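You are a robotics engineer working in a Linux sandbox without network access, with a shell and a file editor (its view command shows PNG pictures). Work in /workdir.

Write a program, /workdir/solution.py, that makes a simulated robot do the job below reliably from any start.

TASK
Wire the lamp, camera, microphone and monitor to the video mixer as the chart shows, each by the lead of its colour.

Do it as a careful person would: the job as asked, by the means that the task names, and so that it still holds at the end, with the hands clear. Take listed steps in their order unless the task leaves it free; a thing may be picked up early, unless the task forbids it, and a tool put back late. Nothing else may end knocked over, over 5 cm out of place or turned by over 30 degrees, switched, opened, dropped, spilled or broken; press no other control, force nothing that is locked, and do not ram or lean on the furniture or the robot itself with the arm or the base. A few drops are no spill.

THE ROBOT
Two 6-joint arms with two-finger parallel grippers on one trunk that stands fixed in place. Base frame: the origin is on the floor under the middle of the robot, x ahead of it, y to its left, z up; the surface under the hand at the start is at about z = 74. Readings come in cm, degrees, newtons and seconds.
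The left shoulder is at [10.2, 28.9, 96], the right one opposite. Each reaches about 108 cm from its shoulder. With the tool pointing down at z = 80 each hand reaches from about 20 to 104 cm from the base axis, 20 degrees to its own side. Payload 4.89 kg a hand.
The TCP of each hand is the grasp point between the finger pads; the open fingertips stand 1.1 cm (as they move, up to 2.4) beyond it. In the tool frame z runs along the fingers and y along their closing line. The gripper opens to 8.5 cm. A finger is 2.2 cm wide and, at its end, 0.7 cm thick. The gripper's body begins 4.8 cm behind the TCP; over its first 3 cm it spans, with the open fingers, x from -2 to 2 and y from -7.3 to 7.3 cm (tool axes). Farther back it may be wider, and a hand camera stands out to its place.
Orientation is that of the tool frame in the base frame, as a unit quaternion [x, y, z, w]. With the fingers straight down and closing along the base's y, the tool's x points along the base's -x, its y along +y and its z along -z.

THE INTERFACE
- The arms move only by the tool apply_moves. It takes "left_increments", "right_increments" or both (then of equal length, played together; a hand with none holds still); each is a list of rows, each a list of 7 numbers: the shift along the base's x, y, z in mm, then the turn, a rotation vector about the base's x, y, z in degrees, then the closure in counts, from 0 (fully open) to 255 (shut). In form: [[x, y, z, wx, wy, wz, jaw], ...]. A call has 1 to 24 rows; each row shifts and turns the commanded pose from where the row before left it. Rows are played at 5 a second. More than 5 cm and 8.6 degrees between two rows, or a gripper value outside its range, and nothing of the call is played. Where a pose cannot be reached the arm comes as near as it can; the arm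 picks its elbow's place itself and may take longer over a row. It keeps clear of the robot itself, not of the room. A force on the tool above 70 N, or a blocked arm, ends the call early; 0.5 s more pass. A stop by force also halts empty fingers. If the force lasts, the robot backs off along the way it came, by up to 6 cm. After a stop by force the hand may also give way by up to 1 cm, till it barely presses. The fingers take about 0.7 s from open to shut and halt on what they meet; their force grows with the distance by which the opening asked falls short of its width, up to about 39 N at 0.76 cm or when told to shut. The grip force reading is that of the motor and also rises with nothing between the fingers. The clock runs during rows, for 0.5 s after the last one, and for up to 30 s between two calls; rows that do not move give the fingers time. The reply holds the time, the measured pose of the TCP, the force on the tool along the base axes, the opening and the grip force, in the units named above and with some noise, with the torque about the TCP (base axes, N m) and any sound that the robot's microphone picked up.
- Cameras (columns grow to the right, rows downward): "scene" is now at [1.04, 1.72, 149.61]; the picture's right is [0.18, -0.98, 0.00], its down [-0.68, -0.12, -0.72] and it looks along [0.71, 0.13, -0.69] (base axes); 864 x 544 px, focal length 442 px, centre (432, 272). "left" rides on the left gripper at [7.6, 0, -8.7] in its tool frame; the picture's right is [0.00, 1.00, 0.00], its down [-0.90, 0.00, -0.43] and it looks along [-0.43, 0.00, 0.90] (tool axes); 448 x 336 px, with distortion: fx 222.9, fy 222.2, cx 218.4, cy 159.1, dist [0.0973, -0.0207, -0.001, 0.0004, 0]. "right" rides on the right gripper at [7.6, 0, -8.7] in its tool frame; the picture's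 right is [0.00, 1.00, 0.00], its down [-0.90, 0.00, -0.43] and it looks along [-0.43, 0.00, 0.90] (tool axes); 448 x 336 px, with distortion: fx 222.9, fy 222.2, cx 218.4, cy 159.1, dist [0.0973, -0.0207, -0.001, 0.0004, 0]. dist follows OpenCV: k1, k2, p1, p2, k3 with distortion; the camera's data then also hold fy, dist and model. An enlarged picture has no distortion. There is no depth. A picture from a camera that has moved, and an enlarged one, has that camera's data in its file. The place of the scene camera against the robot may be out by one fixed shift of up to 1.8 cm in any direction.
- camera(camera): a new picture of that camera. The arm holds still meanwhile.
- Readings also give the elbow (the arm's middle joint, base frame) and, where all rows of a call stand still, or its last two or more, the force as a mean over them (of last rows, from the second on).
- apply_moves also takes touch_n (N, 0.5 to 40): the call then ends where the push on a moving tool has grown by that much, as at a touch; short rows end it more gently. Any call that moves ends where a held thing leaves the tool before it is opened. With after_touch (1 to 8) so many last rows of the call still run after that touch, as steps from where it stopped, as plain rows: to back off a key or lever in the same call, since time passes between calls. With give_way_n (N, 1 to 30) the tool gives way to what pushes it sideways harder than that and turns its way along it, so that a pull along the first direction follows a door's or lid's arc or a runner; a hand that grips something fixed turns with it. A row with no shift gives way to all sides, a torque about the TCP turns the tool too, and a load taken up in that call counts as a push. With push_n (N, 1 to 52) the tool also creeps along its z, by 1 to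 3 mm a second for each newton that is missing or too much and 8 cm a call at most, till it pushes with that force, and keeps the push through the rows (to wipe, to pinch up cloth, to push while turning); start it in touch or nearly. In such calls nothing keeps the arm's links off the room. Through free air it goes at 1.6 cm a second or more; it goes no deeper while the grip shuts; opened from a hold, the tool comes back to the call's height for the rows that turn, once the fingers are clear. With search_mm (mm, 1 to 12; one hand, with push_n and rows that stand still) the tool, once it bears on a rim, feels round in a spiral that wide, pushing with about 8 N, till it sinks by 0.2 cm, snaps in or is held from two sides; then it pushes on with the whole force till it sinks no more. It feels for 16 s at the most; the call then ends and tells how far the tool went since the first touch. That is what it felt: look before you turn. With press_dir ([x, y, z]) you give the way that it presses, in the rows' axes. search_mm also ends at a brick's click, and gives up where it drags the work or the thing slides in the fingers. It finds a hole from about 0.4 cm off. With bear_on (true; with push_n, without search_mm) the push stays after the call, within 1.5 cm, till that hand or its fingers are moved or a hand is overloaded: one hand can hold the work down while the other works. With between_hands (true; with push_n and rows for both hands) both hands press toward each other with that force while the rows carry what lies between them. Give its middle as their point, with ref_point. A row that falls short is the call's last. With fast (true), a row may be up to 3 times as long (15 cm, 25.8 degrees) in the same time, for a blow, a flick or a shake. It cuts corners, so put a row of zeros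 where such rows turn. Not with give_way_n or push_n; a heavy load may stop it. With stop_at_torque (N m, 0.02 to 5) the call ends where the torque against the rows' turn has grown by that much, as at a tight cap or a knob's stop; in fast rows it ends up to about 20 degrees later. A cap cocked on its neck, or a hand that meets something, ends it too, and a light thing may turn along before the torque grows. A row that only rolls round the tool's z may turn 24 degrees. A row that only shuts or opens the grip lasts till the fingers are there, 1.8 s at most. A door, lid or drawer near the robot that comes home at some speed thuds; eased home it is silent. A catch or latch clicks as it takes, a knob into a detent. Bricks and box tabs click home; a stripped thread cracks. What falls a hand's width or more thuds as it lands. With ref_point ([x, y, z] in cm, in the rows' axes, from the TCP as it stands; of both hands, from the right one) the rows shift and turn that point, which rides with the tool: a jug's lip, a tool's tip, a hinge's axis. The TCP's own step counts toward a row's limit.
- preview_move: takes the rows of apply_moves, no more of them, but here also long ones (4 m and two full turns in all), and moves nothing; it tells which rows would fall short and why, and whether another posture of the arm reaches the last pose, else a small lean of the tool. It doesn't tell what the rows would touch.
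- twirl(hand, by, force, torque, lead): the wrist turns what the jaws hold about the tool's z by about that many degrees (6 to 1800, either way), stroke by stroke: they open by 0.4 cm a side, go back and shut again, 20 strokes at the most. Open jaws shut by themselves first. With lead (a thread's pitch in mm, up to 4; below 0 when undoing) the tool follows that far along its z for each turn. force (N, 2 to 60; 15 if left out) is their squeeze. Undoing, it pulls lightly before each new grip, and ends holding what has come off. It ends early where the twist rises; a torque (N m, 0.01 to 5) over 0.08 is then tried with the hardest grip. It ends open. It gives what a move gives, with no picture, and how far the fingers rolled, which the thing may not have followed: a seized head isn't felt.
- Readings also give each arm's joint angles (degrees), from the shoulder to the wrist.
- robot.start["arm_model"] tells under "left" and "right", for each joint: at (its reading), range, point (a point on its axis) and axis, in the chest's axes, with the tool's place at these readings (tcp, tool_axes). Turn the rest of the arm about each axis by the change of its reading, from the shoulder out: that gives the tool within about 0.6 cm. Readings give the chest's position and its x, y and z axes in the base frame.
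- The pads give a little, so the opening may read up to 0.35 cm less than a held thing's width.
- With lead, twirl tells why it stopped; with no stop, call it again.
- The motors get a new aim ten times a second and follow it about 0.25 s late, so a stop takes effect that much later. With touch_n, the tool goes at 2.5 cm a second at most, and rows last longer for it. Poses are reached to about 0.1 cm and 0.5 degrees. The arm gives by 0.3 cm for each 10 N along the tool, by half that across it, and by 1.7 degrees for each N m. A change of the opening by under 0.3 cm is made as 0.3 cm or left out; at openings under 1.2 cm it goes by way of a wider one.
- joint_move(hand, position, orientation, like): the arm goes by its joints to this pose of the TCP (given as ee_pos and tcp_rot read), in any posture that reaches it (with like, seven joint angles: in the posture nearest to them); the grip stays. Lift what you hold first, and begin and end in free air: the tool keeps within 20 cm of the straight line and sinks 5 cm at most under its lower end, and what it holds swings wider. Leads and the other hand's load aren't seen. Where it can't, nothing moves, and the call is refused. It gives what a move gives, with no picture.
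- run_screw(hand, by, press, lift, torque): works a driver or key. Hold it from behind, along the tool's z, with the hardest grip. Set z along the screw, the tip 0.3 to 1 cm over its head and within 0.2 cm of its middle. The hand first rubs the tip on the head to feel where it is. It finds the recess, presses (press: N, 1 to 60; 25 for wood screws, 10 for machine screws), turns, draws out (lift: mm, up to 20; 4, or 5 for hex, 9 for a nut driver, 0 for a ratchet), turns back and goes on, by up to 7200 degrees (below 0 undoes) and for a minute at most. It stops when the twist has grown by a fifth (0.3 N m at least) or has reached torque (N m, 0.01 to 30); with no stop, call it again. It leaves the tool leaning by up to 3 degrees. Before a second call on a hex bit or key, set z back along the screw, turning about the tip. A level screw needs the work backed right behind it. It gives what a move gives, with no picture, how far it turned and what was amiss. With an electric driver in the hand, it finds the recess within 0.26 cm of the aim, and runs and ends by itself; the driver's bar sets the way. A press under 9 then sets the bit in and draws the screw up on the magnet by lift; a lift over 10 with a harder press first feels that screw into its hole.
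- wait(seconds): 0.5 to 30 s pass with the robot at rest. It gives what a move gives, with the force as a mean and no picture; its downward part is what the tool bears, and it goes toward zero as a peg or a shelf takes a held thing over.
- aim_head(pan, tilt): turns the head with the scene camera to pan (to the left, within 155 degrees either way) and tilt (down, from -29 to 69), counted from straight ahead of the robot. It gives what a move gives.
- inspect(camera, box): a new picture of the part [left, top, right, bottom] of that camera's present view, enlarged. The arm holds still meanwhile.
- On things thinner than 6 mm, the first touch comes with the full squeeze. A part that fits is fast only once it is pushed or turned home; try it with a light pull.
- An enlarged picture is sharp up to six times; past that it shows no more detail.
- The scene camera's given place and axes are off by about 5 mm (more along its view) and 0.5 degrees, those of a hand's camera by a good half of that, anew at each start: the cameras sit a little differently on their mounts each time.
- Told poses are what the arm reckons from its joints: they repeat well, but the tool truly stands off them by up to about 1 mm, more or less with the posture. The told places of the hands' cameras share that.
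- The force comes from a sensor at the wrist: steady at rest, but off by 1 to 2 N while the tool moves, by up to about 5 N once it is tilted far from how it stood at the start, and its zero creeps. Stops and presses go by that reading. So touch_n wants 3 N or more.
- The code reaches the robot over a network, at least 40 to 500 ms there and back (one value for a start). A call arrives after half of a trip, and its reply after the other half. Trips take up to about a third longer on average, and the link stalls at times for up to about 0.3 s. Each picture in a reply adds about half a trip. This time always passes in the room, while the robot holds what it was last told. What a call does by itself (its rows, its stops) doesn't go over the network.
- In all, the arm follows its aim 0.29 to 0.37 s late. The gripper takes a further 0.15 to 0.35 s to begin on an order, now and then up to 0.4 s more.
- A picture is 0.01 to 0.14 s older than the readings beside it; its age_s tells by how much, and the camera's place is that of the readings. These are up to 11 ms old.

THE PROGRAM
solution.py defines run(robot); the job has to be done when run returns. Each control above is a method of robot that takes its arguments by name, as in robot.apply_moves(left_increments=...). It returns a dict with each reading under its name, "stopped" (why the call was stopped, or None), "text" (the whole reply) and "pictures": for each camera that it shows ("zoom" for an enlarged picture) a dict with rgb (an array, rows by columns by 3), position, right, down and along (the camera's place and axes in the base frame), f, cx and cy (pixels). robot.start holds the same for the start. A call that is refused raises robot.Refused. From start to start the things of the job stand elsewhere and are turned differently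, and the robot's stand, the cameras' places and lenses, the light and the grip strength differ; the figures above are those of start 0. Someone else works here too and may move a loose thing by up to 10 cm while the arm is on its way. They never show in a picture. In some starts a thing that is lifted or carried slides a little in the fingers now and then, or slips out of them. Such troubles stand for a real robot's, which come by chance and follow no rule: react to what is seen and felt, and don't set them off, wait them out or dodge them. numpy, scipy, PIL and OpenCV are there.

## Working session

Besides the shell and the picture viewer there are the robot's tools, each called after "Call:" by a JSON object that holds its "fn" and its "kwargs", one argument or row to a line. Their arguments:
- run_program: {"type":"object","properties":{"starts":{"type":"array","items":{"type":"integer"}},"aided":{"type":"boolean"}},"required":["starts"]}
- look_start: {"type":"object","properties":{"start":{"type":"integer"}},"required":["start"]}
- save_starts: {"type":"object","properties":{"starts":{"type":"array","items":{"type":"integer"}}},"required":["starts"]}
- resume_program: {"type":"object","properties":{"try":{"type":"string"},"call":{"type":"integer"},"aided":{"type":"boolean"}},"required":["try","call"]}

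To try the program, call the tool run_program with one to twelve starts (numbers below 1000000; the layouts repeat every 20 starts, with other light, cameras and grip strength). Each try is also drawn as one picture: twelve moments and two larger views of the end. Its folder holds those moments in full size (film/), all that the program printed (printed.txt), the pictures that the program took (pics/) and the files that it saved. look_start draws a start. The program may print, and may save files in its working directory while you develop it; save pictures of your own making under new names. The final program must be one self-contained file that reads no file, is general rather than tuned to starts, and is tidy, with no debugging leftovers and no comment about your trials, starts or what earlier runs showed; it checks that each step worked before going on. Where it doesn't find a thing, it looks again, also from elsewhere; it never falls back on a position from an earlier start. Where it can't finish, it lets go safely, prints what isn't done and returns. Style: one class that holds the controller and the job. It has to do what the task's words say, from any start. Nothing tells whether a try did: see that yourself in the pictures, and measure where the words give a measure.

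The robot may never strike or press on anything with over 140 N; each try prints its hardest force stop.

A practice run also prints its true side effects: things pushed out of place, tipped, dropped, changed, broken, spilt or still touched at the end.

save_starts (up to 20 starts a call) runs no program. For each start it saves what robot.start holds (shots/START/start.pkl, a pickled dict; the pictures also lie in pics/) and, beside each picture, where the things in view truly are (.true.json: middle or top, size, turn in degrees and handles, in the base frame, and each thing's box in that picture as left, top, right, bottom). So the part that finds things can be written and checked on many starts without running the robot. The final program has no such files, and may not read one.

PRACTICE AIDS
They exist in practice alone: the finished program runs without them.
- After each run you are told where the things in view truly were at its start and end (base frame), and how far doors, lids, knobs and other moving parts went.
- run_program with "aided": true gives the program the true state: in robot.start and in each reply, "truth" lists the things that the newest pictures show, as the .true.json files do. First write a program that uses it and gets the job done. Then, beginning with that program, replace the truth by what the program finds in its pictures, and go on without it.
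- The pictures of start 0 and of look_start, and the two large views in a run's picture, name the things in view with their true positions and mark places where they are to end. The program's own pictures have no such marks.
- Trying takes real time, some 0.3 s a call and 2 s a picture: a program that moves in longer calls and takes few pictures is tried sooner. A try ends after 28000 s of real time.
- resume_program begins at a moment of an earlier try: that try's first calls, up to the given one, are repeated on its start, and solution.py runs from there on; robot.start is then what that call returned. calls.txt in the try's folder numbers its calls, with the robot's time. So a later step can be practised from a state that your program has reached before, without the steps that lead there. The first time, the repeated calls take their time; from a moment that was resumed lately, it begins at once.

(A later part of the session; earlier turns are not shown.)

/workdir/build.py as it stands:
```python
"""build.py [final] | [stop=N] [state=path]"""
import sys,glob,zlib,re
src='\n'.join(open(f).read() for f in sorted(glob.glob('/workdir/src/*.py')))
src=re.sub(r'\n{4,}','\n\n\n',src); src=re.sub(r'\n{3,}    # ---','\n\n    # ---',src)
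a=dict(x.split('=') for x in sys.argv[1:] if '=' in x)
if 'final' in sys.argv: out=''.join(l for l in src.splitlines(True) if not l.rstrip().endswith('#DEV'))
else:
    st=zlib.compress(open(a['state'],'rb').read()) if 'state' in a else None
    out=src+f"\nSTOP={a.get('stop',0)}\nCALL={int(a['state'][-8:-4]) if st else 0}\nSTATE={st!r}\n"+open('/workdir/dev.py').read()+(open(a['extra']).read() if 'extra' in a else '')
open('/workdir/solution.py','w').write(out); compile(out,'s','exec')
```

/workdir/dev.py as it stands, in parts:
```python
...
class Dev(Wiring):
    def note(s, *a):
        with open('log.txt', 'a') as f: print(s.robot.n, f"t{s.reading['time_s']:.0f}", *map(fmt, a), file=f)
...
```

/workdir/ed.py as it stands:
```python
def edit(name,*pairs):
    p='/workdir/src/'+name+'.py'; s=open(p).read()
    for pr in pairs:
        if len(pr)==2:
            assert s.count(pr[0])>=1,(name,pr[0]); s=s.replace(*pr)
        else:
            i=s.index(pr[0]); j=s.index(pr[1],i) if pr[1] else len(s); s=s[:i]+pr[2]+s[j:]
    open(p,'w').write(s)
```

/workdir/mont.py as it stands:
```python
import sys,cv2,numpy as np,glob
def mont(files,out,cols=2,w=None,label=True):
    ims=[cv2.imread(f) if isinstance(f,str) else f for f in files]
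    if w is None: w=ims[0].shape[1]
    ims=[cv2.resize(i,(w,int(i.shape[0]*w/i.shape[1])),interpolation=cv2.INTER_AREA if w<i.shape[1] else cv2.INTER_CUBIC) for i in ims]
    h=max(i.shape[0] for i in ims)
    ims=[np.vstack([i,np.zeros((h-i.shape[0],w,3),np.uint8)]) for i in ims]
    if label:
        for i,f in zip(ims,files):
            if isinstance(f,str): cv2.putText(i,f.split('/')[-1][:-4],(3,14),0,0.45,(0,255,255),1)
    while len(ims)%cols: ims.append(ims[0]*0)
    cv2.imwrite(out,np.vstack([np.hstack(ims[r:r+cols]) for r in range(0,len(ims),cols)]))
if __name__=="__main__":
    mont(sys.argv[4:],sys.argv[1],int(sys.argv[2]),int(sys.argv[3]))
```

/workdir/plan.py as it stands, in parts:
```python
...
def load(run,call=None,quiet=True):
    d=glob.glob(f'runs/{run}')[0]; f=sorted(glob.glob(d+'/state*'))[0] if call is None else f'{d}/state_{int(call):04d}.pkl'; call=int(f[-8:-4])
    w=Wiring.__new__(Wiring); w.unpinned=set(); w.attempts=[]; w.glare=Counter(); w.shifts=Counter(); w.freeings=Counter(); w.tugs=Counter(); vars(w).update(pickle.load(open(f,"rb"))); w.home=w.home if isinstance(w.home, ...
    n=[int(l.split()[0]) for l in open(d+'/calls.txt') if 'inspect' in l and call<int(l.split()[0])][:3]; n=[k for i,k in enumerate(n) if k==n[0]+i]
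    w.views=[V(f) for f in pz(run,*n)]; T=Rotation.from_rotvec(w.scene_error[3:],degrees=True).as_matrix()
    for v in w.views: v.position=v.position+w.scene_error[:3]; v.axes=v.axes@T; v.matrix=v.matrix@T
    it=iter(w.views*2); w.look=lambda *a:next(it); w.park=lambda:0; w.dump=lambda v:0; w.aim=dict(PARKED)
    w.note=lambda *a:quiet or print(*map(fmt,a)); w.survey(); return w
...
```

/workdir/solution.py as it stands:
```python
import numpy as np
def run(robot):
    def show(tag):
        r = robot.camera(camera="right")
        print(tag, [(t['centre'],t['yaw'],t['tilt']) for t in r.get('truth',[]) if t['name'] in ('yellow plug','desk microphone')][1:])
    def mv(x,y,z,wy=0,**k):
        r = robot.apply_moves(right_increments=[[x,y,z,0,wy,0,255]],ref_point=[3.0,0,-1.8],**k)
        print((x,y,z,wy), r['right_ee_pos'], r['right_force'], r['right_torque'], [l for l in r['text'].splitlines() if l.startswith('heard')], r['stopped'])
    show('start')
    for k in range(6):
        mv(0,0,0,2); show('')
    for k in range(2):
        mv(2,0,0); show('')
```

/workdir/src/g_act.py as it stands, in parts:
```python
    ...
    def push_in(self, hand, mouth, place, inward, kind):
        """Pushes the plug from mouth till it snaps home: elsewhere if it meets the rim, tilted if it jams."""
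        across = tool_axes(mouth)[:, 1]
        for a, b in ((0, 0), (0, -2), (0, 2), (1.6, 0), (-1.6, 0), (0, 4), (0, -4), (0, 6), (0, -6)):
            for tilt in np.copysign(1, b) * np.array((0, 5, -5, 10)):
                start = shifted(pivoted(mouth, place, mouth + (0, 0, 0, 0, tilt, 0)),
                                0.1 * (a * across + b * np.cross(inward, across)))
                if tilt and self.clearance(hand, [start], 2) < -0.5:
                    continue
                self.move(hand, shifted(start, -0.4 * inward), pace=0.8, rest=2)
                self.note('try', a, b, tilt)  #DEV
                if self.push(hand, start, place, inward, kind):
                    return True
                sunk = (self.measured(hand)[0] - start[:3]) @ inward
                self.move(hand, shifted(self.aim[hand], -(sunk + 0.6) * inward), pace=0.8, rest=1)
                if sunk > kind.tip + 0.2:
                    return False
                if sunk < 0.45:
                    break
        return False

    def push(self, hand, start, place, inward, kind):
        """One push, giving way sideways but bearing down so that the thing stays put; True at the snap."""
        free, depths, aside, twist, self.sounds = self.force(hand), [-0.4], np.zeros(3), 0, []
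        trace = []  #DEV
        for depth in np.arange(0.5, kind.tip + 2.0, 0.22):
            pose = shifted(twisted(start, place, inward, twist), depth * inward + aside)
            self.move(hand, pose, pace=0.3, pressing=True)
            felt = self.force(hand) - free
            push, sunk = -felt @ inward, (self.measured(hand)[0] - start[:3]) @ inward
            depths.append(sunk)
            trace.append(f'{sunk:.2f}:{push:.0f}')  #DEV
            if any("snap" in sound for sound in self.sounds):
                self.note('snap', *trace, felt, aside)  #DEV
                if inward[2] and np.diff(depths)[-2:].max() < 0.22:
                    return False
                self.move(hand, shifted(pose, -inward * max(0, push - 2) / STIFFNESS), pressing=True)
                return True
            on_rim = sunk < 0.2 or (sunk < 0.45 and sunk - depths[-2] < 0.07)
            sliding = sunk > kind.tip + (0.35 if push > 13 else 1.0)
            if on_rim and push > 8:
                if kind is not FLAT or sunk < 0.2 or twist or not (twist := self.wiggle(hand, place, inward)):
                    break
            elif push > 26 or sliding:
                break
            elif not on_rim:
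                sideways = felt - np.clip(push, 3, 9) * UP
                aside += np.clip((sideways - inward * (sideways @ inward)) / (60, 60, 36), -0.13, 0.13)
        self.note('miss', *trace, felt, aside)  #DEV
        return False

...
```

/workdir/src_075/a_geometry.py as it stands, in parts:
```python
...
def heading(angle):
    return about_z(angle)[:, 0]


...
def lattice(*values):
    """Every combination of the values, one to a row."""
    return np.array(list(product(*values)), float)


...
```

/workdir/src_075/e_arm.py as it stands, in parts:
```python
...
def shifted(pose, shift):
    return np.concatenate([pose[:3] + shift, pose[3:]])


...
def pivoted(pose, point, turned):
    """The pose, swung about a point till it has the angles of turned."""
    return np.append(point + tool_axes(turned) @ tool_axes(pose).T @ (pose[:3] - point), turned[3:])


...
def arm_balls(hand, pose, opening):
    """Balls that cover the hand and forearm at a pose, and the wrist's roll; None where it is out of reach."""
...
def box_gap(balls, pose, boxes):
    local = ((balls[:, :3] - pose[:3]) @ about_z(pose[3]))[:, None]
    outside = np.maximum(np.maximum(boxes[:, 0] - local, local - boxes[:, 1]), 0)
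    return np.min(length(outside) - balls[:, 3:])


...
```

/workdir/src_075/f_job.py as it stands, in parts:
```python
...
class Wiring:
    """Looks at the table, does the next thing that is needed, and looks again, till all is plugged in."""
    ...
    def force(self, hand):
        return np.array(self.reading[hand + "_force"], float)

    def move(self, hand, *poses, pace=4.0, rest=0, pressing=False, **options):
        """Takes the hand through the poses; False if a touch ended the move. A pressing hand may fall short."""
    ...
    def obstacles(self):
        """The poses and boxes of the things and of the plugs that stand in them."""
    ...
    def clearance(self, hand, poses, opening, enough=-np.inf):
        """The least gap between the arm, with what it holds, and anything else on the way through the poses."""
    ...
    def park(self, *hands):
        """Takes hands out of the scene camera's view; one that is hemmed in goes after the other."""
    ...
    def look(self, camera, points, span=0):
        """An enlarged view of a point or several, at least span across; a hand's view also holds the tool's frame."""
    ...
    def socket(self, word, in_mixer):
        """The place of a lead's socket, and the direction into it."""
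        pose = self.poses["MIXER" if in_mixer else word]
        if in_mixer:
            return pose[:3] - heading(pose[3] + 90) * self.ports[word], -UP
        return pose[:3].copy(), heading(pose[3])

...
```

```bash
cd /workdir && for d in runs/0{46,62,67,75}_start*; do if grep -q 'STEP press_home' $d/log.txt; then echo == $d; grep 'STEP press_home\| press \|seated?' $d/log.txt | cut -c1-100 | head -24; fi; done; echo; grep -h 'seated?' runs/0{46,62,67,75}_start*/log.txt | wc -l
```

```text
== runs/062_start472
453 t884 seated? LAMP True (0.17, 0.17) 1.00 1.00
465 t913 seated? LAMP True (0.19, 0.19) 1.00 1.00
500 t981 seated? LAMP True (0.25, 0.25) 1.00 1.00
500 t981 STEP press_home LAMP True
506 t998 press 0.30 [0 -1.5 4.2] 0.05
507 t1000 press 0.50 [0.2 -2 6.1] 0.13
508 t1001 press 0.70 [0.1 -1.7 8.7] 0.15
509 t1002 press 0.90 [-0.5 -1.4 12.4] 0.16
510 t1003 press 1.10 [-1.8 0.6 16.3] 0.18
511 t1004 press 1.30 [-4.3 1 20.4] 0.18
== runs/067_start494
470 t806 seated? MIC False (0.25, 0.20) 0.94 0.99
470 t806 STEP press_home MIC False
480 t832 press 0.30 [-10.4 -0.7 3.7] -0.02
481 t833 press 0.50 [-15.7 -1.8 5] -0.01
== runs/075_start500
214 t367 seated? LAMP False (0.22, 0.22) 0.97 0.97
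214 t367 STEP press_home LAMP False
220 t385 press 0.30 [-5.9 -2.1 1.9] 0.10
221 t386 press 0.50 [-13.3 -4.2 2.5] 0.13
222 t387 press 0.70 [-17.3 -4.7 3] 0.14
332 t572 seated? LAMP False (0.34, 0.34) 0.99 0.99
332 t572 seated? LAMP True (0.00, 18.67) 0.00 0.00
332 t572 STEP press_home LAMP False
338 t589 press 0.30 [-6.7 -2.1 2.1] 0.04
339 t590 press 0.50 [-13.8 -4.1 2.6] 0.06
340 t591 press 0.70 [-16.7 -3.8 1.7] 0.19
347 t599 seated? LAMP False (0.87, 0.87) 0.81 0.81
416 t700 seated? LAMP False (0.86, 0.86) 0.81 0.81
578 t973 seated? LAMP False (-1.55, -1.55) 0.67 0.67
834 t1348 seated? CAMERA False (0.19, 0.19) 0.90 0.90
847 t1372 seated? CAMERA False (0.19, 0.19) 0.90 0.90
880 t1429 seated? CAMERA False (0.19, 0.19) 0.90 0.90

49
```

```bash
cd /workdir && cat > e4.py <<'E'
from ed import edit
edit('f_job',
('''        self.park()
        row = np.array([self.poses[device.word] for device in DEVICES])
        xs, ys = row[:, 0].mean() + np.array([-31, 9]), np.linspace(row[:, 1].max() + 20, row[:, 1].min() - 17, 4)
        views = [self.look("scene", lattice(xs, (left + 2, right - 2), [self.table]))
                 for left, right in zip(ys, ys[1:])]
''','''        self.park()
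        views = list(self.table_views())
'''),
('''    def survey(self):
''','''    def table_views(self):
        """Three scene views, side by side, of the table before the things and of the sockets with their plugs."""
        row = np.array([self.poses[device.word] for device in DEVICES])
        xs, ys = row[:, 0].mean() + np.array([-31, 9]), np.linspace(row[:, 1].max() + 20, row[:, 1].min() - 17, 4)
        tops = [self.socket(*key)[0] + 4.5 * UP for key in product(self.ports, (False, True))]
        for left, right in zip(ys + 2, ys[1:] - 2):
            corners = lattice(xs, (left, right), [self.table])
            yield self.look("scene", [*corners, *(top for top in tops if right - 3 < top[1] < left + 3)])

    def survey(self):
'''))
edit('g_act',
('''            if any("snap" in sound for sound in self.sounds):
                self.note('snap', *trace, felt, aside)  #DEV
                if inward[2] and np.diff(depths)[-2:].max() < 0.22:
                    return False
                self.move(hand, shifted(pose, -inward * max(0, push - 2) / STIFFNESS), pressing=True)
                return True
            on_rim = sunk < 0.2 or (sunk < 0.45 and sunk - depths[-2] < 0.07)
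            sliding = sunk > kind.tip + (0.35 if push > 13 else 1.0)
''','''            on_rim = sunk < 0.2 or (sunk < 0.45 and sunk - depths[-2] < 0.07)
            sliding = sunk > kind.tip + (0.35 if push > 13 else 1.0)
            if sliding and not inward[2]:
                self.unwedge(hand, place + 0.8 * inward, inward)
            if self.snapped():
                self.note('snap', *trace, felt, aside)  #DEV
                if inward[2] and np.diff(depths)[-2:].max() < 0.22:
                    return False
                excess = max(0, (free - self.force(hand)) @ inward - 2)
                self.move(hand, shifted(self.aim[hand], -inward * excess / STIFFNESS), pressing=True)
                return True
'''),
('''    def wiggle(self, hand, place, inward):
''','''    def snapped(self):
        return any("snap" in sound for sound in self.sounds)

    def unwedge(self, hand, place, inward):
        """Raises the tail of a plug that has sagged in a device's socket and shoves the device along."""
        pose = self.aim[hand]
        for angle in (2, 4, 6, 8, 10, 4):
            raised = pivoted(pose, place, pose - (0, 0, 0, 0, angle, 0))
            if not self.snapped() and self.clearance(hand, [shifted(raised, -1.5 * inward)], 2) > -0.5:
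                self.move(hand, raised, pace=0.3, pressing=True)
                self.note('unwedge', angle, self.force(hand), self.snapped())  #DEV

    def wiggle(self, hand, place, inward):
'''))
E
python e4.py && python build.py state=runs/075_start513/state_0221.pkl stop=240 && grep -n 'STEP connect MIC False' runs/075_start512/log.txt runs/067_start467/log.txt runs/062_start464/log.txt | cut -c1-100;  grep -n 'STEP connect LAMP False' runs/075_start505/log.txt | cut -c1-100; ls runs/075_start512/*.pkl runs/075_start505/*.pkl | tr '\n' ' '
```

```text
runs/075_start512/log.txt:68:152 t256 STEP connect MIC False [56.04 6.46 74.62 185.2 0] <right False
runs/075_start512/log.txt:231:468 t787 STEP connect MIC False [60.9 -6.43 74.62 241.47 0] <right Fal
runs/067_start467/log.txt:59:114 t184 STEP connect MIC False [63.39 -14.17 74.58 204.67 0] <right Fa
runs/067_start467/log.txt:184:286 t494 STEP connect MIC False [55.98 16.38 74.58 122.02 0] <right Fa
runs/062_start464/log.txt:166:278 t457 STEP connect MIC False [66.61 0.96 74.68 194.32 0] <right Fal
runs/062_start464/log.txt:223:364 t607 STEP connect MIC False [61.2 -2.88 74.68 229.04 0] <right Fal
46:94 t156 STEP connect LAMP False [64.3 42.74 74.47 155.38 0] <left False 20 0.15 0 0>
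90:166 t294 STEP connect LAMP False [55.76 26.88 74.47 167.22 0] <left False 20 0.15 0 0>
runs/075_start505/state_0032.pkl runs/075_start505/state_0088.pkl runs/075_start505/state_0131.pkl runs/075_start505/state_0162.pkl runs/075_start505/state_0193.pkl runs/075_start505/state_0215.pkl runs/075_start505/state_0248.pkl runs/075_start505/state_0270.pkl runs/075_start505/state_0303.pkl runs/075_start505/state_0345.pkl runs/075_start505/state_0367.pkl runs/075_start505/state_0404.pkl runs/075_start505/state_0439.pkl runs/075_start505/state_0497.pkl runs/075_start512/state_0032.pkl runs/075_start512/state_0090.pkl runs/075_start512/state_0146.pkl runs/075_start512/state_0193.pkl runs/075_start512/state_0225.pkl runs/075_start512/state_0247.pkl runs/075_start512/state_0278.pkl runs/075_start512/state_0327.pkl runs/075_start512/state_0366.pkl runs/075_start512/state_0388.pkl runs/075_start512/state_0410.pkl runs/075_start512/state_0442.pkl runs/075_start512/state_0464.pkl runs/075_start512/state_0495.pkl runs/075_start512/state_0532.pkl runs/075_start512/state_0568.pkl runs/075_start512/state_0590.pkl runs/075_start512/state_0629.pkl runs/075_start512/state_0641.pkl runs/075_start512/state_0665.pkl runs/075_start512/state_0709.pkl 
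```

Call:
{"fn": "resume_program", "kwargs": {
  "try": "075_start513",
  "call": 221
}}

```text
start 513: the program ran to its end; ended at 450 s after 34 calls; force stops 0; side effects: none; picture: runs/078_start513/film.png
truly, at the start (base frame, cm): red lead middle [72.8, 36.7, 74.3]; red plug middle [64.9, 45.7, 74.6], turned -92.0 degrees; red plug middle [64.6, 31.7, 74.6], turned -92.0 degrees; blue lead middle [68.5, 22.1, 74.5]; blue plug middle [55.9, 25.1, 74.6], turned -52.0 degrees; blue plug middle [64.5, 14.0, 74.6], turned -52.0 degrees; yellow lead middle [75.6, -12.3, 74.3]; yellow plug middle [67.3, -21.8, 74.6], turned -75.0 degrees; yellow plug middle [63.8, -8.2, 74.6], turned -75.0 degrees; green lead middle [67.7, -18.1, 74.3]; green plug middle [60.1, -27.8, 74.6], turned -72.0 degrees; green plug middle [55.8, -14.5, 74.6], turned -72.0 degrees; video camera middle [80.2, 23.5, 82.0], turned -92.0 degrees; desk microphone middle [81.6, -12.0, 84.1], turned -90.0 degrees; field monitor middle [83.1, -25.1, 83.0], turned -90.0 degrees; video lamp middle [82.0, 36.4, 84.2], turned -84.0 degrees
truly, at the end (base frame, cm): red lead middle [70.9, 37.2, 75.2]; red plug middle [66.3, 44.2, 74.6], turned -111.0 degrees; red plug middle [75.0, 35.6, 77.0], turned 97.0 degrees; blue lead middle [60.7, 22.8, 75.1]; blue plug middle [57.3, 7.8, 74.6], turned 26.0 degrees; blue plug middle [72.7, 23.8, 77.0], turned 88.0 degrees; yellow lead middle [66.7, -14.0, 75.0]; yellow plug middle [57.0, -21.1, 74.6], turned -86.0 degrees; yellow plug middle [74.6, -11.9, 77.0], turned 90.0 degrees; green lead middle [68.8, -13.7, 74.8]; green plug middle [76.0, -25.1, 77.0], turned 89.0 degrees; green plug middle [55.9, -14.3, 74.6],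 turned -56.0 degrees
truly, parts that move: brown carton right bottom flap turns from 90 (shut) to 0 (open) degrees: -0 at the start, -0 to -0 on the way, -0 at the end
Not plugged in: LAMP lead at the mixer, CAMERA lead at the mixer, MIC lead at the mixer, MONITOR lead at the mixer
```

```bash
cd /workdir && grep 'snap\|miss\|unwedge\|seated' runs/078_start513/log.txt | cut -c1-200; sed -i 's/np.clip(push, 3, 9) \* UP/(13 if sunk < 0.9 else 7) * UP/; s/-0.13, 0.13)/-0.2, 0.2)/' solution.py
```

```text
251 t441 snap 0.45:2 0.60:5 0.85:4 0.95:7 1.07:11 1.41:7 [-7.2 -1.2 7.5] [0 -0.09 -0.38]
```

Call:
{"fn": "resume_program", "kwargs": {
  "try": "075_start513",
  "call": 221
}}

```text
start 513: the program ran to its end; ended at 458 s after 41 calls; force stops 0; side effects: none; picture: runs/079_start513/film.png
truly, at the start (base frame, cm): red lead middle [72.8, 36.7, 74.3]; red plug middle [64.9, 45.7, 74.6], turned -92.0 degrees; red plug middle [64.6, 31.7, 74.6], turned -92.0 degrees; blue lead middle [68.5, 22.1, 74.5]; blue plug middle [55.9, 25.1, 74.6], turned -52.0 degrees; blue plug middle [64.5, 14.0, 74.6], turned -52.0 degrees; yellow lead middle [75.6, -12.3, 74.3]; yellow plug middle [67.3, -21.8, 74.6], turned -75.0 degrees; yellow plug middle [63.8, -8.2, 74.6], turned -75.0 degrees; green lead middle [67.7, -18.1, 74.3]; green plug middle [60.1, -27.8, 74.6], turned -72.0 degrees; green plug middle [55.8, -14.5, 74.6], turned -72.0 degrees; video camera middle [80.2, 23.5, 82.0], turned -92.0 degrees; desk microphone middle [81.6, -12.0, 84.1], turned -90.0 degrees; field monitor middle [83.1, -25.1, 83.0], turned -90.0 degrees; video lamp middle [82.0, 36.4, 84.2], turned -84.0 degrees
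truly, at the end (base frame, cm): red lead middle [70.9, 37.2, 75.2]; red plug middle [66.3, 44.2, 74.6], turned -111.0 degrees; red plug middle [75.0, 35.6, 77.0], turned 97.0 degrees; blue lead middle [60.7, 22.8, 75.1]; blue plug middle [57.3, 7.8, 74.6], turned 26.0 degrees; blue plug middle [72.7, 23.8, 77.0], turned 88.0 degrees; yellow lead middle [66.9, -13.9, 75.1]; yellow plug middle [57.0, -21.1, 74.6], turned -86.0 degrees; yellow plug middle [74.9, -11.9, 77.0], turned 89.0 degrees; green lead middle [68.8, -13.7, 74.8]; green plug middle [76.0, -25.1, 77.0], turned 89.0 degrees; green plug middle [55.9, -14.3, 74.6], turned -56.0 degrees; brown carton right bottom flap middle [61.5, 81.5, 74.6], turned to -0.0 degrees (shut 90.0, open 0.0)
truly, parts that move: brown carton right bottom flap turns from 90 (shut) to 0 (open) degrees: -0 at the start, -0 to -0 on the way, -0 at the end
Not plugged in: LAMP lead at the mixer, CAMERA lead at the mixer, MIC lead at the mixer, MONITOR lead at the mixer
```

```bash
cd /workdir && grep 'snap\|miss\|unwedge\|seated\|TROU' runs/079_start513/log.txt | cut -c1-200; tail -22 runs/079_start513/moves.txt | cut -c1-160; python mont.py my/a.png 3 620 $(ls runs/079_start513/pics/*zoom.png | head -3)
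```

```text
246 t436 miss 0.16:11 [-10.6 -0.5 3.2] [0 0 0]
249 t440 miss 0.19:11 [-11.1 -1.9 1.9] [0 0 0]
258 t449 snap 0.47:2 0.63:6 0.87:6 0.97:12 1.02:14 1.19:16 1.64:8 [-8.4 0 6] [-0 -0.09 -0.43]
237 r [64.9 -10.5 76.8 -153.2 20 0] dev [0.05 -0.08 0.09] [0.3 -0 0.3] F [2 -1 -0]
240 r [69.8 -11.9 79.2 -0.1 19.9 0] dev [-0.01 -0.05 -0.03] [0 -0.1 -0.1] F [-0 0 1]
242 r [69.8 -11.9 79.2 -0.1 19.9 0] dev [-0.08 0.05 -0.02] [0 0.1 -0.1] F [-0 0 0]
244 r [69.8 -11.9 79.2 -0.1 19.9 0] dev [0.06 -0.01 -0.06] [0 0.1 -0.1] F [0 0 0]
245 r [71.5 -11.9 79.2 -0.1 19.9 0] dev [-0.02 -0.06 0.11] [0 -0.1 -0.1] F [0 -0 1]
246 r [72.4 -11.9 79.2 -0.1 19.9 0] dev [-0.34 0.04 0.03] [-0.1 0.5 -0.1] F [-10 -1 4]
247 r [71.7 -11.9 79.2 -0.1 19.9 0] dev [0.01 0.04 0] [0 -0.1 -0.1] F [1 0 1]
248 r [71.5 -11.9 79 -0.1 19.9 0] dev [-0.02 -0 0.01] [0 0.1 -0.1] F [1 1 1]
249 r [72.4 -11.9 79 -0.1 19.9 0] dev [-0.31 0.05 0.01] [-0.5 0.4 0.3] F [-10 -1 3]
250 r [71.7 -11.9 79 -0.1 19.9 0] dev [0.04 0.06 -0.04] [-0.4 -0.1 0.4] F [2 0 1]
251 r [71.5 -11.9 79.4 -0.1 19.9 0] dev [-0.03 -0.07 0.02] [0 0.1 -0.1] F [1 0 1]
252 r [72.4 -11.9 79.4 -0.1 19.9 0] dev [-0.03 0.01 -0.07] [0 0.3 -0.1] F [-1 0 0]
253 r [72.7 -11.9 79.2 -0.1 19.9 0] dev [-0.09 0.04 0.13] [-0.1 0.2 -0.2] F [-5 -0 2]
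254 r [72.9 -11.9 79 -0.1 19.9 0] dev [-0.07 0 0.3] [0.1 -0.3 -0.2] F [-5 -0 6]
255 r [73.1 -11.9 78.8 -0.1 19.9 0] dev [-0.19 0 0.48] [0 -0.3 -0.1] F [-11 -1 10]
256 r [73.3 -11.9 78.9 -0.1 19.9 0] dev [-0.36 0.04 0.43] [0 -0.1 -0.1] F [-13 -1 9]
257 r [73.5 -11.9 78.9 -0.1 19.9 0] dev [-0.41 0.1 0.37] [-0.1 0.2 -0.2] F [-15 -1 9]
258 r [73.8 -12 78.9 -0.1 19.9 0] dev [-0.18 0.11 0.31] [0.2 -0.2 -0.1] F [-8 0 7] heard: snap
259 r [73.6 -12 78.9 -0.1 19.9 0] dev [0 0.1 0.3] [0.2 -0.3 -0.1] F [-2 1 6]
260 r [73.6 -12 78.9 -0.1 19.9 0] dev [0 0.1 0.3] [0.2 -0.4 -0.1] F [1 0 1]
261 r [71.9 -12 83.6 -0.1 19.9 0] dev [0.01 -0.07 -0.35] [0 0.4 -0.1] F [1 0 1]
262 r [38 -56 103 0 0 0] dev [0.01 -0.03 -0.04] [-0.1 0 0] F [1 1 0]
```

View /workdir/my/a.png

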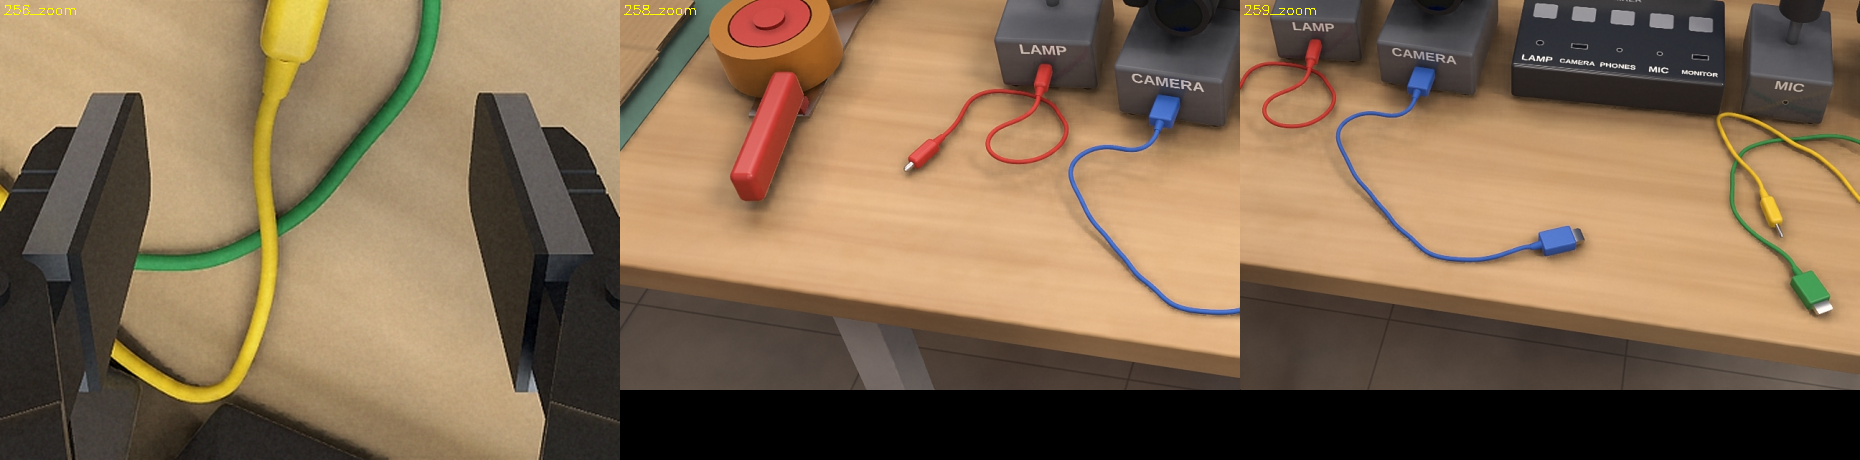

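```bash
cd /workdir && python build.py state=runs/075_start513/state_0221.pkl stop=240 && sed -i 's/np.copysign(1, b) \* np.array((0, 5, -5, 10))/np.array((4, 5, -5, 10))/' solution.py && grep -n 'np.array((4, 5' solution.py
```

```text
1354:            for tilt in np.array((4, 5, -5, 10)):
```

Call:
{"fn": "resume_program", "kwargs": {
  "try": "075_start513",
  "call": 221
}}

```text
start 513: the program ran to its end; ended at 468 s after 45 calls; force stops 0; side effects: none; picture: runs/080_start513/film.png
truly, at the start (base frame, cm): red lead middle [72.8, 36.7, 74.3]; red plug middle [64.9, 45.7, 74.6], turned -92.0 degrees; red plug middle [64.6, 31.7, 74.6], turned -92.0 degrees; blue lead middle [68.5, 22.1, 74.5]; blue plug middle [55.9, 25.1, 74.6], turned -52.0 degrees; blue plug middle [64.5, 14.0, 74.6], turned -52.0 degrees; yellow lead middle [75.6, -12.3, 74.3]; yellow plug middle [67.3, -21.8, 74.6], turned -75.0 degrees; yellow plug middle [63.8, -8.2, 74.6], turned -75.0 degrees; green lead middle [67.7, -18.1, 74.3]; green plug middle [60.1, -27.8, 74.6], turned -72.0 degrees; green plug middle [55.8, -14.5, 74.6], turned -72.0 degrees; video camera middle [80.2, 23.5, 82.0], turned -92.0 degrees; desk microphone middle [81.6, -12.0, 84.1], turned -90.0 degrees; field monitor middle [83.1, -25.1, 83.0], turned -90.0 degrees; video lamp middle [82.0, 36.4, 84.2], turned -84.0 degrees
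truly, at the end (base frame, cm): red lead middle [70.9, 37.2, 75.2]; red plug middle [66.3, 44.2, 74.6], turned -111.0 degrees; red plug middle [75.0, 35.6, 77.0], turned 97.0 degrees; blue lead middle [60.7, 22.8, 75.1]; blue plug middle [57.3, 7.8, 74.6], turned 26.0 degrees; blue plug middle [72.7, 23.8, 77.0], turned 88.0 degrees; yellow lead middle [68.6, -10.6, 74.5]; yellow plug middle [57.1, -20.8, 74.6], turned -70.0 degrees; yellow plug middle [63.7, -11.1, 74.7], turned -60.0 degrees; green lead middle [67.3, -12.5, 74.8]; green plug middle [76.0, -25.0, 77.0], turned 88.0 degrees; green plug middle [54.4, -11.4, 74.6], turned -48.0 degrees; brown carton right bottom flap middle [61.5, 81.5, 74.6], turned to -0.0 degrees (shut 90.0, open 0.0)
truly, parts that move: brown carton right bottom flap turns from 90 (shut) to 0 (open) degrees: -0 at the start, -0 to -0 on the way, -0 at the end
Setback with the MIC lead: the plug did not go in
Not plugged in: LAMP lead at the mixer, CAMERA lead at the mixer, MIC lead at the device, MIC lead at the mixer, MONITOR lead at the mixer
```

```bash
cd /workdir && d=$(ls -d runs/*_start513 | tail -1); echo $d; grep 'snap\|miss\|unwedge\|seated\|TROU' $d/log.txt | cut -c1-200; tail -18 $d/moves.txt | cut -c1-160
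```

```text
runs/080_start513
254 t444 miss 0.32:5 0.43:8 0.73:7 0.75:15 0.93:16 1.16:13 1.29:16 1.74:12 1.79:16 [-16.5 -0.6 8.1] [0 0.02 -0.49]
256 t447 TROUBLE the plug did not go in
247 r [72.6 -11.9 78.7 -0.3 23.9 0] dev [-0.29 0 0.15] [-0.3 -0.1 -0] F [-7 1 5]
248 r [72.8 -11.9 78.6 -0.3 23.9 0] dev [-0.21 0.02 0.23] [-0.3 -0.1 -0.1] F [-6 0 6]
249 r [73 -11.9 78.5 -0.3 23.9 0] dev [-0.41 0.02 0.32] [-0.3 0.1 -0.1] F [-14 -1 8]
250 r [73.2 -11.9 78.4 -0.3 23.9 0] dev [-0.45 0.04 0.29] [-0.4 0.1 -0.2] F [-15 -1 10]
251 r [73.4 -11.9 78.4 -0.3 23.9 0] dev [-0.44 0.05 0.25] [-0.2 0.2 -0] F [-12 1 8]
252 r [73.7 -11.9 78.3 -0.3 23.9 0] dev [-0.53 0.05 0.27] [-0.4 0.4 -0.2] F [-15 -0 10]
253 r [73.9 -11.9 78.3 -0.3 23.9 0] dev [-0.3 0.05 0.24] [-0.3 0.7 -0.1] F [-11 1 8]
254 r [74.1 -11.9 78.3 -0.3 23.9 0] dev [-0.47 0.04 0.3] [-0.3 0.5 -0.1] F [-16 -0 10]
255 r [71.7 -11.9 78.3 -0.3 23.9 0] dev [0.29 -0.05 0.27] [-0.1 -0.3 -0.2] F [11 -0 4]
256 r [69.8 -11.9 79.1 -0.3 19.9 0] dev [-0.32 0.05 -0.32] [-0.1 0.1 0] F [1 0 1]
257 r [64.9 -10.5 79.8 -153.2 20 0] dev [0.07 0.07 -0.01] [0.2 -0.2 0.3] F [2 1 -1]
258 r [64.9 -10.5 77.8 -153.2 20 0] dev [-0.01 -0.04 -0.03] [-0.2 -0.2 -0.1] F [1 1 -0]
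259 r [64.9 -10.5 76.8 -153.2 20 0] dev [-0.02 0.05 0.02] [-0.2 -0.2 -0.1] F [1 -0 -1]
260 r [64.9 -10.5 76.8 -153.2 20 0] dev [-0.02 0.05 0.02] [-0.2 0.3 -0.2] F [1 0 -0]
261 r [64.9 -10.5 78.3 -153.2 20 0] dev [-0.01 -0.06 -0.03] [0.2 -0 0.5] F [2 0 -2]
262 r [64.9 -10.5 78.3 -153.2 20 0] dev [-0.02 -0.06 -0.02] [0.2 -0 0.5] F [2 1 -2]
263 r [64.9 -10.5 81.8 -153.2 20 0] dev [0.02 0.08 0.04] [-0.2 -0.2 -0.1] F [2 1 -2]
266 r [38 -56 103 0 0 0] dev [0.02 -0.02 -0.03] [-0.2 0.2 0.5] F [1 1 -0]
```

```bash
cd /workdir && grep -n 'unwedge' -A8 solution.py | head -50; cat lib.py | head -40; cat st.py | head -30
```

```text
1385:                self.unwedge(hand, place + 0.8 * inward, inward)
1386-            if self.snapped():
1387-                self.note('snap', *trace, felt, aside)  #DEV
1388-                if inward[2] and np.diff(depths)[-2:].max() < 0.22:
1389-                    return False
1390-                excess = max(0, (free - self.force(hand)) @ inward - 2)
1391-                self.move(hand, shifted(self.aim[hand], -inward * excess / STIFFNESS), pressing=True)
1392-                return True
1393-            if on_rim and push > 8:
--
1407:    def unwedge(self, hand, place, inward):
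1408-        """Raises the tail of a plug that has sagged in a device's socket and shoves the device along."""
1409-        pose = self.aim[hand]
1410-        for angle in (2, 4, 6, 8, 10, 4):
1411-            raised = pivoted(pose, place, pose - (0, 0, 0, 0, angle, 0))
1412-            if not self.snapped() and self.clearance(hand, [shifted(raised, -1.5 * inward)], 2) > -0.5:
1413-                self.move(hand, raised, pace=0.3, pressing=True)
1414:                self.note('unwedge', angle, self.force(hand), self.snapped())  #DEV
1415-
1416-    def wiggle(self, hand, place, inward):
1417-        """Twists a flat plug that sticks in its socket's mouth; the angle at which it sinks in, or 0."""
1418-        pose, stuck = self.aim[hand], self.measured(hand)[0]
1419-        for angle in (1.5, 3, 4.5, -1.5, -3, -4.5, -6, 6, 0):
1420-            self.move(hand, twisted(pose, place, inward, angle), pace=0.3, pressing=True)
1421-            if (self.measured(hand)[0] - stuck) @ inward > 0.05:
1422-                self.note('wiggle', angle, (self.measured(hand)[0] - stuck) @ inward)  #DEV
import glob,json,pickle,time
exec(compile('\n'.join(open(_f).read() for _f in sorted(glob.glob('/workdir/src/*.py'))),'src','exec'))
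from mont import mont
def V(p):
    if isinstance(p,str):
        f=p.replace('.png',''); p=json.load(open(f+'.json')); p['rgb']=cv2.imread(f+'.png')[...,::-1]
    return make_view(p,p['position'],[p['right'],p['down'],p['along']])
def bgr(v): return np.ascontiguousarray(np.clip(v.rgb if hasattr(v,'rgb') else v,0,255).astype(np.uint8)[...,::-1])
np.set_printoptions(precision=2,suppress=True,linewidth=200)
def datas():
    for f in sorted(glob.glob('runs/01[34]_*/data.pkl')): yield f.split('start')[1][:3],pickle.load(open(f,'rb'))
def toolview(e):
    p=e['pic']; R=Rotation.from_quat(e['rot']).as_matrix()
    return make_view(p,R.T@(np.array(p['position'])-e['pos']),np.array([p['right'],p['down'],p['along']])@R)
def calib(d):
    return {e['hand']:fit_mount(toolview(e),e['width']) for e in d['D'] if e['tag']=='finger'}
def CV(e,C,extra=(0,0,0)):
    p=e['pic']; R=Rotation.from_quat(e['rot']).as_matrix(); T,s,_=C[e['hand']]
    q=T.T@(R.T@(np.array(p['position'])-e['pos'])-s)+extra
    return make_view(p,e['pos']+R@q,np.array([p['right'],p['down'],p['along']])@R@T@R.T)
W=('LAMP','CAMERA','PHONES','MIC','MONITOR'); K=(BARREL,FLAT,JACK,JACK,FLAT)
def mixmarks(up=-2.32,size=1.1,widest=3.52): return tuple(label(w,r,up,size,widest) for w,r in zip(W,PORT_PLACES))+tuple(socket_mark(k,r) for k,r in zip(K,PORT_PLACES))
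import sys,glob,re
for d in sorted(glob.glob('runs/'+sys.argv[1])):
    print('==',d[5:]); row=None
    for l in list(open(d+'/log.txt'))+['0 0 STEP']:
        w=l.split(); A=re.findall(r'\[([^\]]*)\]',l)
        if w[2]=='STEP':
            if row and (len(sys.argv)<3 or not row.endswith('| 0,0,0+')): print(row)
            row=f'{w[0]} {w[4][:3]} {w[5][0]}' if len(w)>3 and w[3]=='connect' else None
        elif row is None: pass
        elif w[2]=='pick': row+=f' {w[4][1]}{w[6]} prop[{A[1]}] {w[-1]}'
        elif w[2]=='slide': row+=f' sl[{" ".join(A[0].split()[0:3:2])}]'
        elif w[2]=='socket': row+=f' so[{A[0]}] |'
        elif w[2]=='try': row+=' '+','.join(x.replace('.00','') for x in w[3:]).replace('-0','0')
        elif w[2]=='snap': row+='+'
        elif w[2]=='miss': row+='('+[x for x in w if ':' in x][-1].split(':')[0].replace('0.','.')+')'
```

```bash
cd /workdir && cat > t61.py <<'E'
from lib import *
w=Wiring.__new__(Wiring); vars(w).update(pickle.load(open('runs/075_start513/state_0221.pkl','rb'))); w.things={t.word:t for t in (CHART,MIXER,*DEVICES)}
w.poses['MIC']=np.array([75.91,-11.91,77,-.3]); w.aim['left']=PARKED['left']
pose=np.array([74.1,-11.9,78.3,-.3,23.9,0]); place=np.array([76.7,-11.9,77]); inward=heading(-.3)
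for a in (0,2,4,6,8,10):
    r=shifted(pivoted(pose,place,pose-(0,0,0,0,a,0)),-1.5*inward); b=arm_balls('right',r,2)[0]
    print(a,r,w.clearance('right',[r],2),[(round(box_gap(b,*o),2),int(np.argmin([box_gap(x[None],*o) for x in b]))) for o in w.obstacles()],list(w.poses))
E
python t61.py; grep -n 'sight MIC\|socket MIC\|held' runs/080_start513/log.txt
```

```text
0 [ 72.6  -11.89  78.3   -0.3   23.9    0.  ] 1.5066146224545545 [(np.float64(21.95), 1), (np.float64(6.58), 20), (np.float64(37.88), 14), (np.float64(24.59), 14), (np.float64(1.51), 0), (np.float64(4.04), 12)] ['CHART', 'MONITOR', 'LAMP', 'CAMERA', 'MIC', 'MIXER']
2 [ 72.65 -11.89  78.39  -0.3   21.9    0.  ] 1.5093790219136172 [(np.float64(21.72), 5), (np.float64(6.47), 20), (np.float64(37.85), 14), (np.float64(24.59), 14), (np.float64(1.51), 1), (np.float64(3.99), 12)] ['CHART', 'MONITOR', 'LAMP', 'CAMERA', 'MIC', 'MIXER']
4 [ 72.7  -11.89  78.48  -0.3   19.9    0.  ] 1.5104629374973202 [(np.float64(21.32), 5), (np.float64(6.36), 20), (np.float64(37.83), 14), (np.float64(24.58), 14), (np.float64(1.51), 0), (np.float64(3.95), 12)] ['CHART', 'MONITOR', 'LAMP', 'CAMERA', 'MIC', 'MIXER']
6 [ 72.75 -11.89  78.56  -0.3   17.9    0.  ] 1.5098650486214513 [(np.float64(20.91), 5), (np.float64(6.25), 20), (np.float64(37.81), 14), (np.float64(24.58), 14), (np.float64(1.51), 1), (np.float64(3.9), 12)] ['CHART', 'MONITOR', 'LAMP', 'CAMERA', 'MIC', 'MIXER']
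8 [ 72.81 -11.89  78.65  -0.3   15.9    0.  ] 1.5075860837215296 [(np.float64(20.5), 5), (np.float64(6.13), 20), (np.float64(37.79), 14), (np.float64(24.58), 14), (np.float64(1.51), 1), (np.float64(3.86), 12)] ['CHART', 'MONITOR', 'LAMP', 'CAMERA', 'MIC', 'MIXER']
10 [ 72.87 -11.89  78.73  -0.3   13.9    0.  ] 1.5036288193652418 [(np.float64(20.08), 5), (np.float64(6.02), 20), (np.float64(37.75), 14), (np.float64(24.5), 14), (np.float64(1.5), 0), (np.float64(3.82), 12)] ['CHART', 'MONITOR', 'LAMP', 'CAMERA', 'MIC', 'MIXER']
14:227 t407 sight MIC [75.89 -11.92 77 -0.27] [-0.28 0.03 0 -1.69] 0.83
16:238 t424 held 1.20 [0.03 0.01 0 0 0] [-0.22 -0 2.29] [0.8 1.4 -0.7]
18:243 t432 socket MIC False [0 0 -0.04] 0.69
```

```bash
cd /workdir && sed -i 's/\[shifted(raised, -1.5 \* inward)\], 2) > -0.5:/[shifted(raised, -2.4 * inward)], 2) > -0.4:/' src/g_act.py && python build.py state=runs/075_start513/state_0221.pkl stop=240 && sed -i 's/np.copysign(1, b) \* np.array((0, 5, -5, 10))/np.array((4, 5, -5, 10))/' solution.py
```

```text
(no output)
```

Call:
{"fn": "resume_program", "kwargs": {
  "try": "075_start513",
  "call": 221
}}

```text
start 513: the program ran to its end; ended at 475 s after 51 calls; force stops 0; side effects: none; picture: runs/081_start513/film.png
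truly, at the start (base frame, cm): red lead middle [72.8, 36.7, 74.3]; red plug middle [64.9, 45.7, 74.6], turned -92.0 degrees; red plug middle [64.6, 31.7, 74.6], turned -92.0 degrees; blue lead middle [68.5, 22.1, 74.5]; blue plug middle [55.9, 25.1, 74.6], turned -52.0 degrees; blue plug middle [64.5, 14.0, 74.6], turned -52.0 degrees; yellow lead middle [75.6, -12.3, 74.3]; yellow plug middle [67.3, -21.8, 74.6], turned -75.0 degrees; yellow plug middle [63.8, -8.2, 74.6], turned -75.0 degrees; green lead middle [67.7, -18.1, 74.3]; green plug middle [60.1, -27.8, 74.6], turned -72.0 degrees; green plug middle [55.8, -14.5, 74.6], turned -72.0 degrees; video camera middle [80.2, 23.5, 82.0], turned -92.0 degrees; desk microphone middle [81.6, -12.0, 84.1], turned -90.0 degrees; field monitor middle [83.1, -25.1, 83.0], turned -90.0 degrees; video lamp middle [82.0, 36.4, 84.2], turned -84.0 degrees
truly, at the end (base frame, cm): red lead middle [70.9, 37.2, 75.2]; red plug middle [66.3, 44.2, 74.6], turned -111.0 degrees; red plug middle [75.0, 35.6, 77.0], turned 97.0 degrees; blue lead middle [60.7, 22.8, 75.1]; blue plug middle [57.3, 7.8, 74.6], turned 26.0 degrees; blue plug middle [72.7, 23.8, 77.0], turned 88.0 degrees; yellow lead middle [67.8, -10.6, 74.5]; yellow plug middle [57.0, -21.0, 74.6], turned -73.0 degrees; yellow plug middle [63.6, -11.2, 74.7], turned -64.0 degrees; green lead middle [67.6, -12.5, 74.8]; green plug middle [76.0, -25.0, 77.0], turned 88.0 degrees; green plug middle [55.5, -12.2, 74.6], turned -42.0 degrees; brown carton right bottom flap middle [61.5, 81.5, 74.6], turned to -0.0 degrees (shut 90.0, open 0.0)
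truly, parts that move: brown carton right bottom flap turns from 90 (shut) to 0 (open) degrees: -0 at the start, -0 to -0 on the way, -0 at the end
Setback with the MIC lead: the plug did not go in
Not plugged in: LAMP lead at the mixer, CAMERA lead at the mixer, MIC lead at the device, MIC lead at the mixer, MONITOR lead at the mixer
```

```bash
cd /workdir && d=$(ls -d runs/*_start513 | tail -1); echo $d; grep 'snap\|miss\|unwedge\|seated\|TROU' $d/log.txt | cut -c1-200; tail -14 $d/moves.txt | cut -c1-160
```

```text
runs/081_start513
255 t446 unwedge 2 [-9.9 0.2 7.1] False
256 t447 unwedge 4 [-9.7 0.3 7.9] False
257 t448 unwedge 6 [-10.7 0.5 8.1] False
258 t449 unwedge 8 [-10.3 -0.8 8.9] False
259 t450 unwedge 10 [-10 0.2 8.6] False
260 t451 unwedge 4 [-3.9 -0.8 6.8] False
260 t451 miss 0.35:4 0.68:3 0.82:5 0.88:10 0.97:15 1.17:15 1.37:15 1.65:14 1.91:14 [-14.2 0.3 7.8] [-0 -0.05 -0.32]
262 t454 TROUBLE the plug did not go in
257 r [74.2 -11.9 78.8 -0.3 17.6 0] dev [-0.32 0.03 0.31] [0.1 -0.3 0.2] F [-11 0 8]
258 r [74.3 -11.9 78.9 -0.3 15.6 0] dev [-0.29 0.03 0.36] [0.2 -0.3 0.2] F [-10 -1 9]
259 r [74.4 -11.9 79 -0.3 13.6 0] dev [-0.28 0.01 0.27] [0.2 -0.4 0.2] F [-10 0 9]
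260 r [74.2 -11.9 78.7 -0.3 19.6 0] dev [-0.13 0.01 0.21] [0.2 0.1 0.4] F [-4 -1 7]
261 r [71.3 -11.9 78.7 -0.3 19.6 0] dev [-0.01 0 -0.04] [0.4 0.1 0.3] F [2 0 1]
262 r [69.7 -11.9 79.2 -0.3 19.6 0] dev [-0 -0.03 -0.07] [-0.1 0.1 -0.3] F [1 1 1]
263 r [64.9 -10.5 79.8 -153.2 20 0] dev [0.02 -0.15 0.06] [0.3 0.1 0.2] F [3 1 -1]
264 r [64.9 -10.5 77.8 -153.2 20 0] dev [-0.04 0.08 0.02] [-0.3 0.1 -0.2] F [2 1 -2]
265 r [64.9 -10.5 76.8 -153.2 20 0] dev [0 -0.02 -0] [-0.3 0.1 -0.2] F [2 0 -0]
266 r [64.9 -10.5 76.8 -153.2 20 0] dev [0 -0.03 0.01] [-0.3 0.1 -0.2] F [2 1 -1]
267 r [64.9 -10.5 78.3 -153.2 20 0] dev [-0.05 0.04 -0.03] [0.3 0.1 0.3] F [1 1 -1]
268 r [64.9 -10.5 78.3 -153.2 20 0] dev [-0.04 0.03 -0.01] [0.3 0.1 0.3] F [1 1 -1]
269 r [64.9 -10.5 81.8 -153.2 20 0] dev [0.02 -0.02 0.02] [-0.2 -0 -0.2] F [1 0 -1]
272 r [38 -56 103 0 0 0] dev [0.01 0 0] [-0.2 0.5 -0.2] F [1 1 -0]
```

```bash
cd /workdir && cat > e4.py <<'E'
from ed import edit
edit('g_act',
('''                self.move(hand, raised, pace=0.3, pressing=True)
''','''                self.move(hand, shifted(raised, 0.07 * angle * inward), pace=0.3, pressing=True)
'''),
('Raises the tail of a plug that has sagged in a device\'s socket and shoves the device along.','Pushes on while raising the tail of a plug that has sagged and wedged in a device\'s socket.'))
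E
python e4.py && python build.py state=runs/075_start513/state_0221.pkl stop=240 && sed -i 's/np.copysign(1, b) \* np.array((0, 5, -5, 10))/np.array((4, 5, -5, 10))/' solution.py
```

```text
(no output)
```

Call:
{"fn": "resume_program", "kwargs": {
  "try": "075_start513",
  "call": 221
}}

```text
start 513: the program ran to its end; ended at 470 s after 48 calls; force stops 0; side effects: none; picture: runs/082_start513/film.png
truly, at the start (base frame, cm): red lead middle [72.8, 36.7, 74.3]; red plug middle [64.9, 45.7, 74.6], turned -92.0 degrees; red plug middle [64.6, 31.7, 74.6], turned -92.0 degrees; blue lead middle [68.5, 22.1, 74.5]; blue plug middle [55.9, 25.1, 74.6], turned -52.0 degrees; blue plug middle [64.5, 14.0, 74.6], turned -52.0 degrees; yellow lead middle [75.6, -12.3, 74.3]; yellow plug middle [67.3, -21.8, 74.6], turned -75.0 degrees; yellow plug middle [63.8, -8.2, 74.6], turned -75.0 degrees; green lead middle [67.7, -18.1, 74.3]; green plug middle [60.1, -27.8, 74.6], turned -72.0 degrees; green plug middle [55.8, -14.5, 74.6], turned -72.0 degrees; video camera middle [80.2, 23.5, 82.0], turned -92.0 degrees; desk microphone middle [81.6, -12.0, 84.1], turned -90.0 degrees; field monitor middle [83.1, -25.1, 83.0], turned -90.0 degrees; video lamp middle [82.0, 36.4, 84.2], turned -84.0 degrees
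truly, at the end (base frame, cm): red lead middle [70.9, 37.2, 75.2]; red plug middle [66.3, 44.2, 74.6], turned -111.0 degrees; red plug middle [75.0, 35.6, 77.0], turned 97.0 degrees; blue lead middle [60.7, 22.8, 75.1]; blue plug middle [57.3, 7.8, 74.6], turned 26.0 degrees; blue plug middle [72.7, 23.8, 77.0], turned 88.0 degrees; yellow lead middle [69.4, -11.6, 74.5]; yellow plug middle [57.1, -20.7, 74.6], turned -77.0 degrees; yellow plug middle [63.9, -11.1, 74.6], turned -57.0 degrees; green lead middle [67.5, -13.2, 74.8]; green plug middle [76.0, -25.0, 77.0], turned 88.0 degrees; green plug middle [55.6, -14.2, 74.6], turned -39.0 degrees; brown carton right bottom flap middle [61.5, 81.5, 74.6], turned to -0.0 degrees (shut 90.0, open 0.0)
truly, parts that move: brown carton right bottom flap turns from 90 (shut) to 0 (open) degrees: -0 at the start, -0 to -0 on the way, -0 at the end
Setback with the MIC lead: the plug did not go in
Not plugged in: LAMP lead at the mixer, CAMERA lead at the mixer, MIC lead at the device, MIC lead at the mixer, MONITOR lead at the mixer
```

```bash
cd /workdir && d=$(ls -d runs/*_start513 | tail -1); echo $d; grep 'snap\|miss\|unwedge\|seated\|TROU' $d/log.txt | cut -c1-200; tail -10 $d/moves.txt | cut -c1-160
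```

```text
runs/082_start513
257 t446 miss 0.39:4 0.53:7 0.78:7 0.86:13 0.98:16 1.28:13 1.56:12 1.61:22 1.95:12 2.22:13 2.39:13 2.66:15 [-15.5 0.8 8.6] [0 -0.02 -0.35]
259 t450 TROUBLE the plug did not go in
258 r [71.5 -11.9 78.5 0.3 24.1 0] dev [0.53 -0.06 0.24] [0.1 -0.2 -0.3] F [14 -0 5]
259 r [69.8 -11.9 79.1 0.3 20.1 0] dev [-0.46 0.11 -0.3] [-0.1 0.3 0.4] F [1 0 1]
260 r [64.9 -10.5 79.8 -153.2 20 0] dev [0.05 -0.01 0.04] [-0.2 -0 -0.1] F [2 -0 -2]
261 r [64.9 -10.5 77.8 -153.2 20 0] dev [-0.05 -0.03 0.02] [0.2 0.1 -0] F [1 1 -0]
262 r [64.9 -10.5 76.8 -153.2 20 0] dev [0.05 0.03 -0.1] [-0.2 -0 -0.1] F [1 1 -2]
263 r [64.9 -10.5 76.8 -153.2 20 0] dev [0.05 0.02 -0.1] [-0.2 -0 -0.1] F [2 1 -2]
264 r [64.9 -10.5 78.3 -153.2 20 0] dev [0.03 0.02 0.07] [0.3 0.1 -0] F [1 1 -1]
265 r [64.9 -10.5 78.3 -153.2 20 0] dev [-0.08 0.01 0.08] [0.3 0.1 -0] F [1 1 -1]
266 r [64.9 -10.5 81.8 -153.2 20 0] dev [0.01 0.02 -0.02] [-0.2 -0 -0.1] F [1 1 -1]
269 r [38 -56 103 0 0 0] dev [0.04 0.03 -0.05] [0 -0.3 -0.3] F [1 1 0]
```

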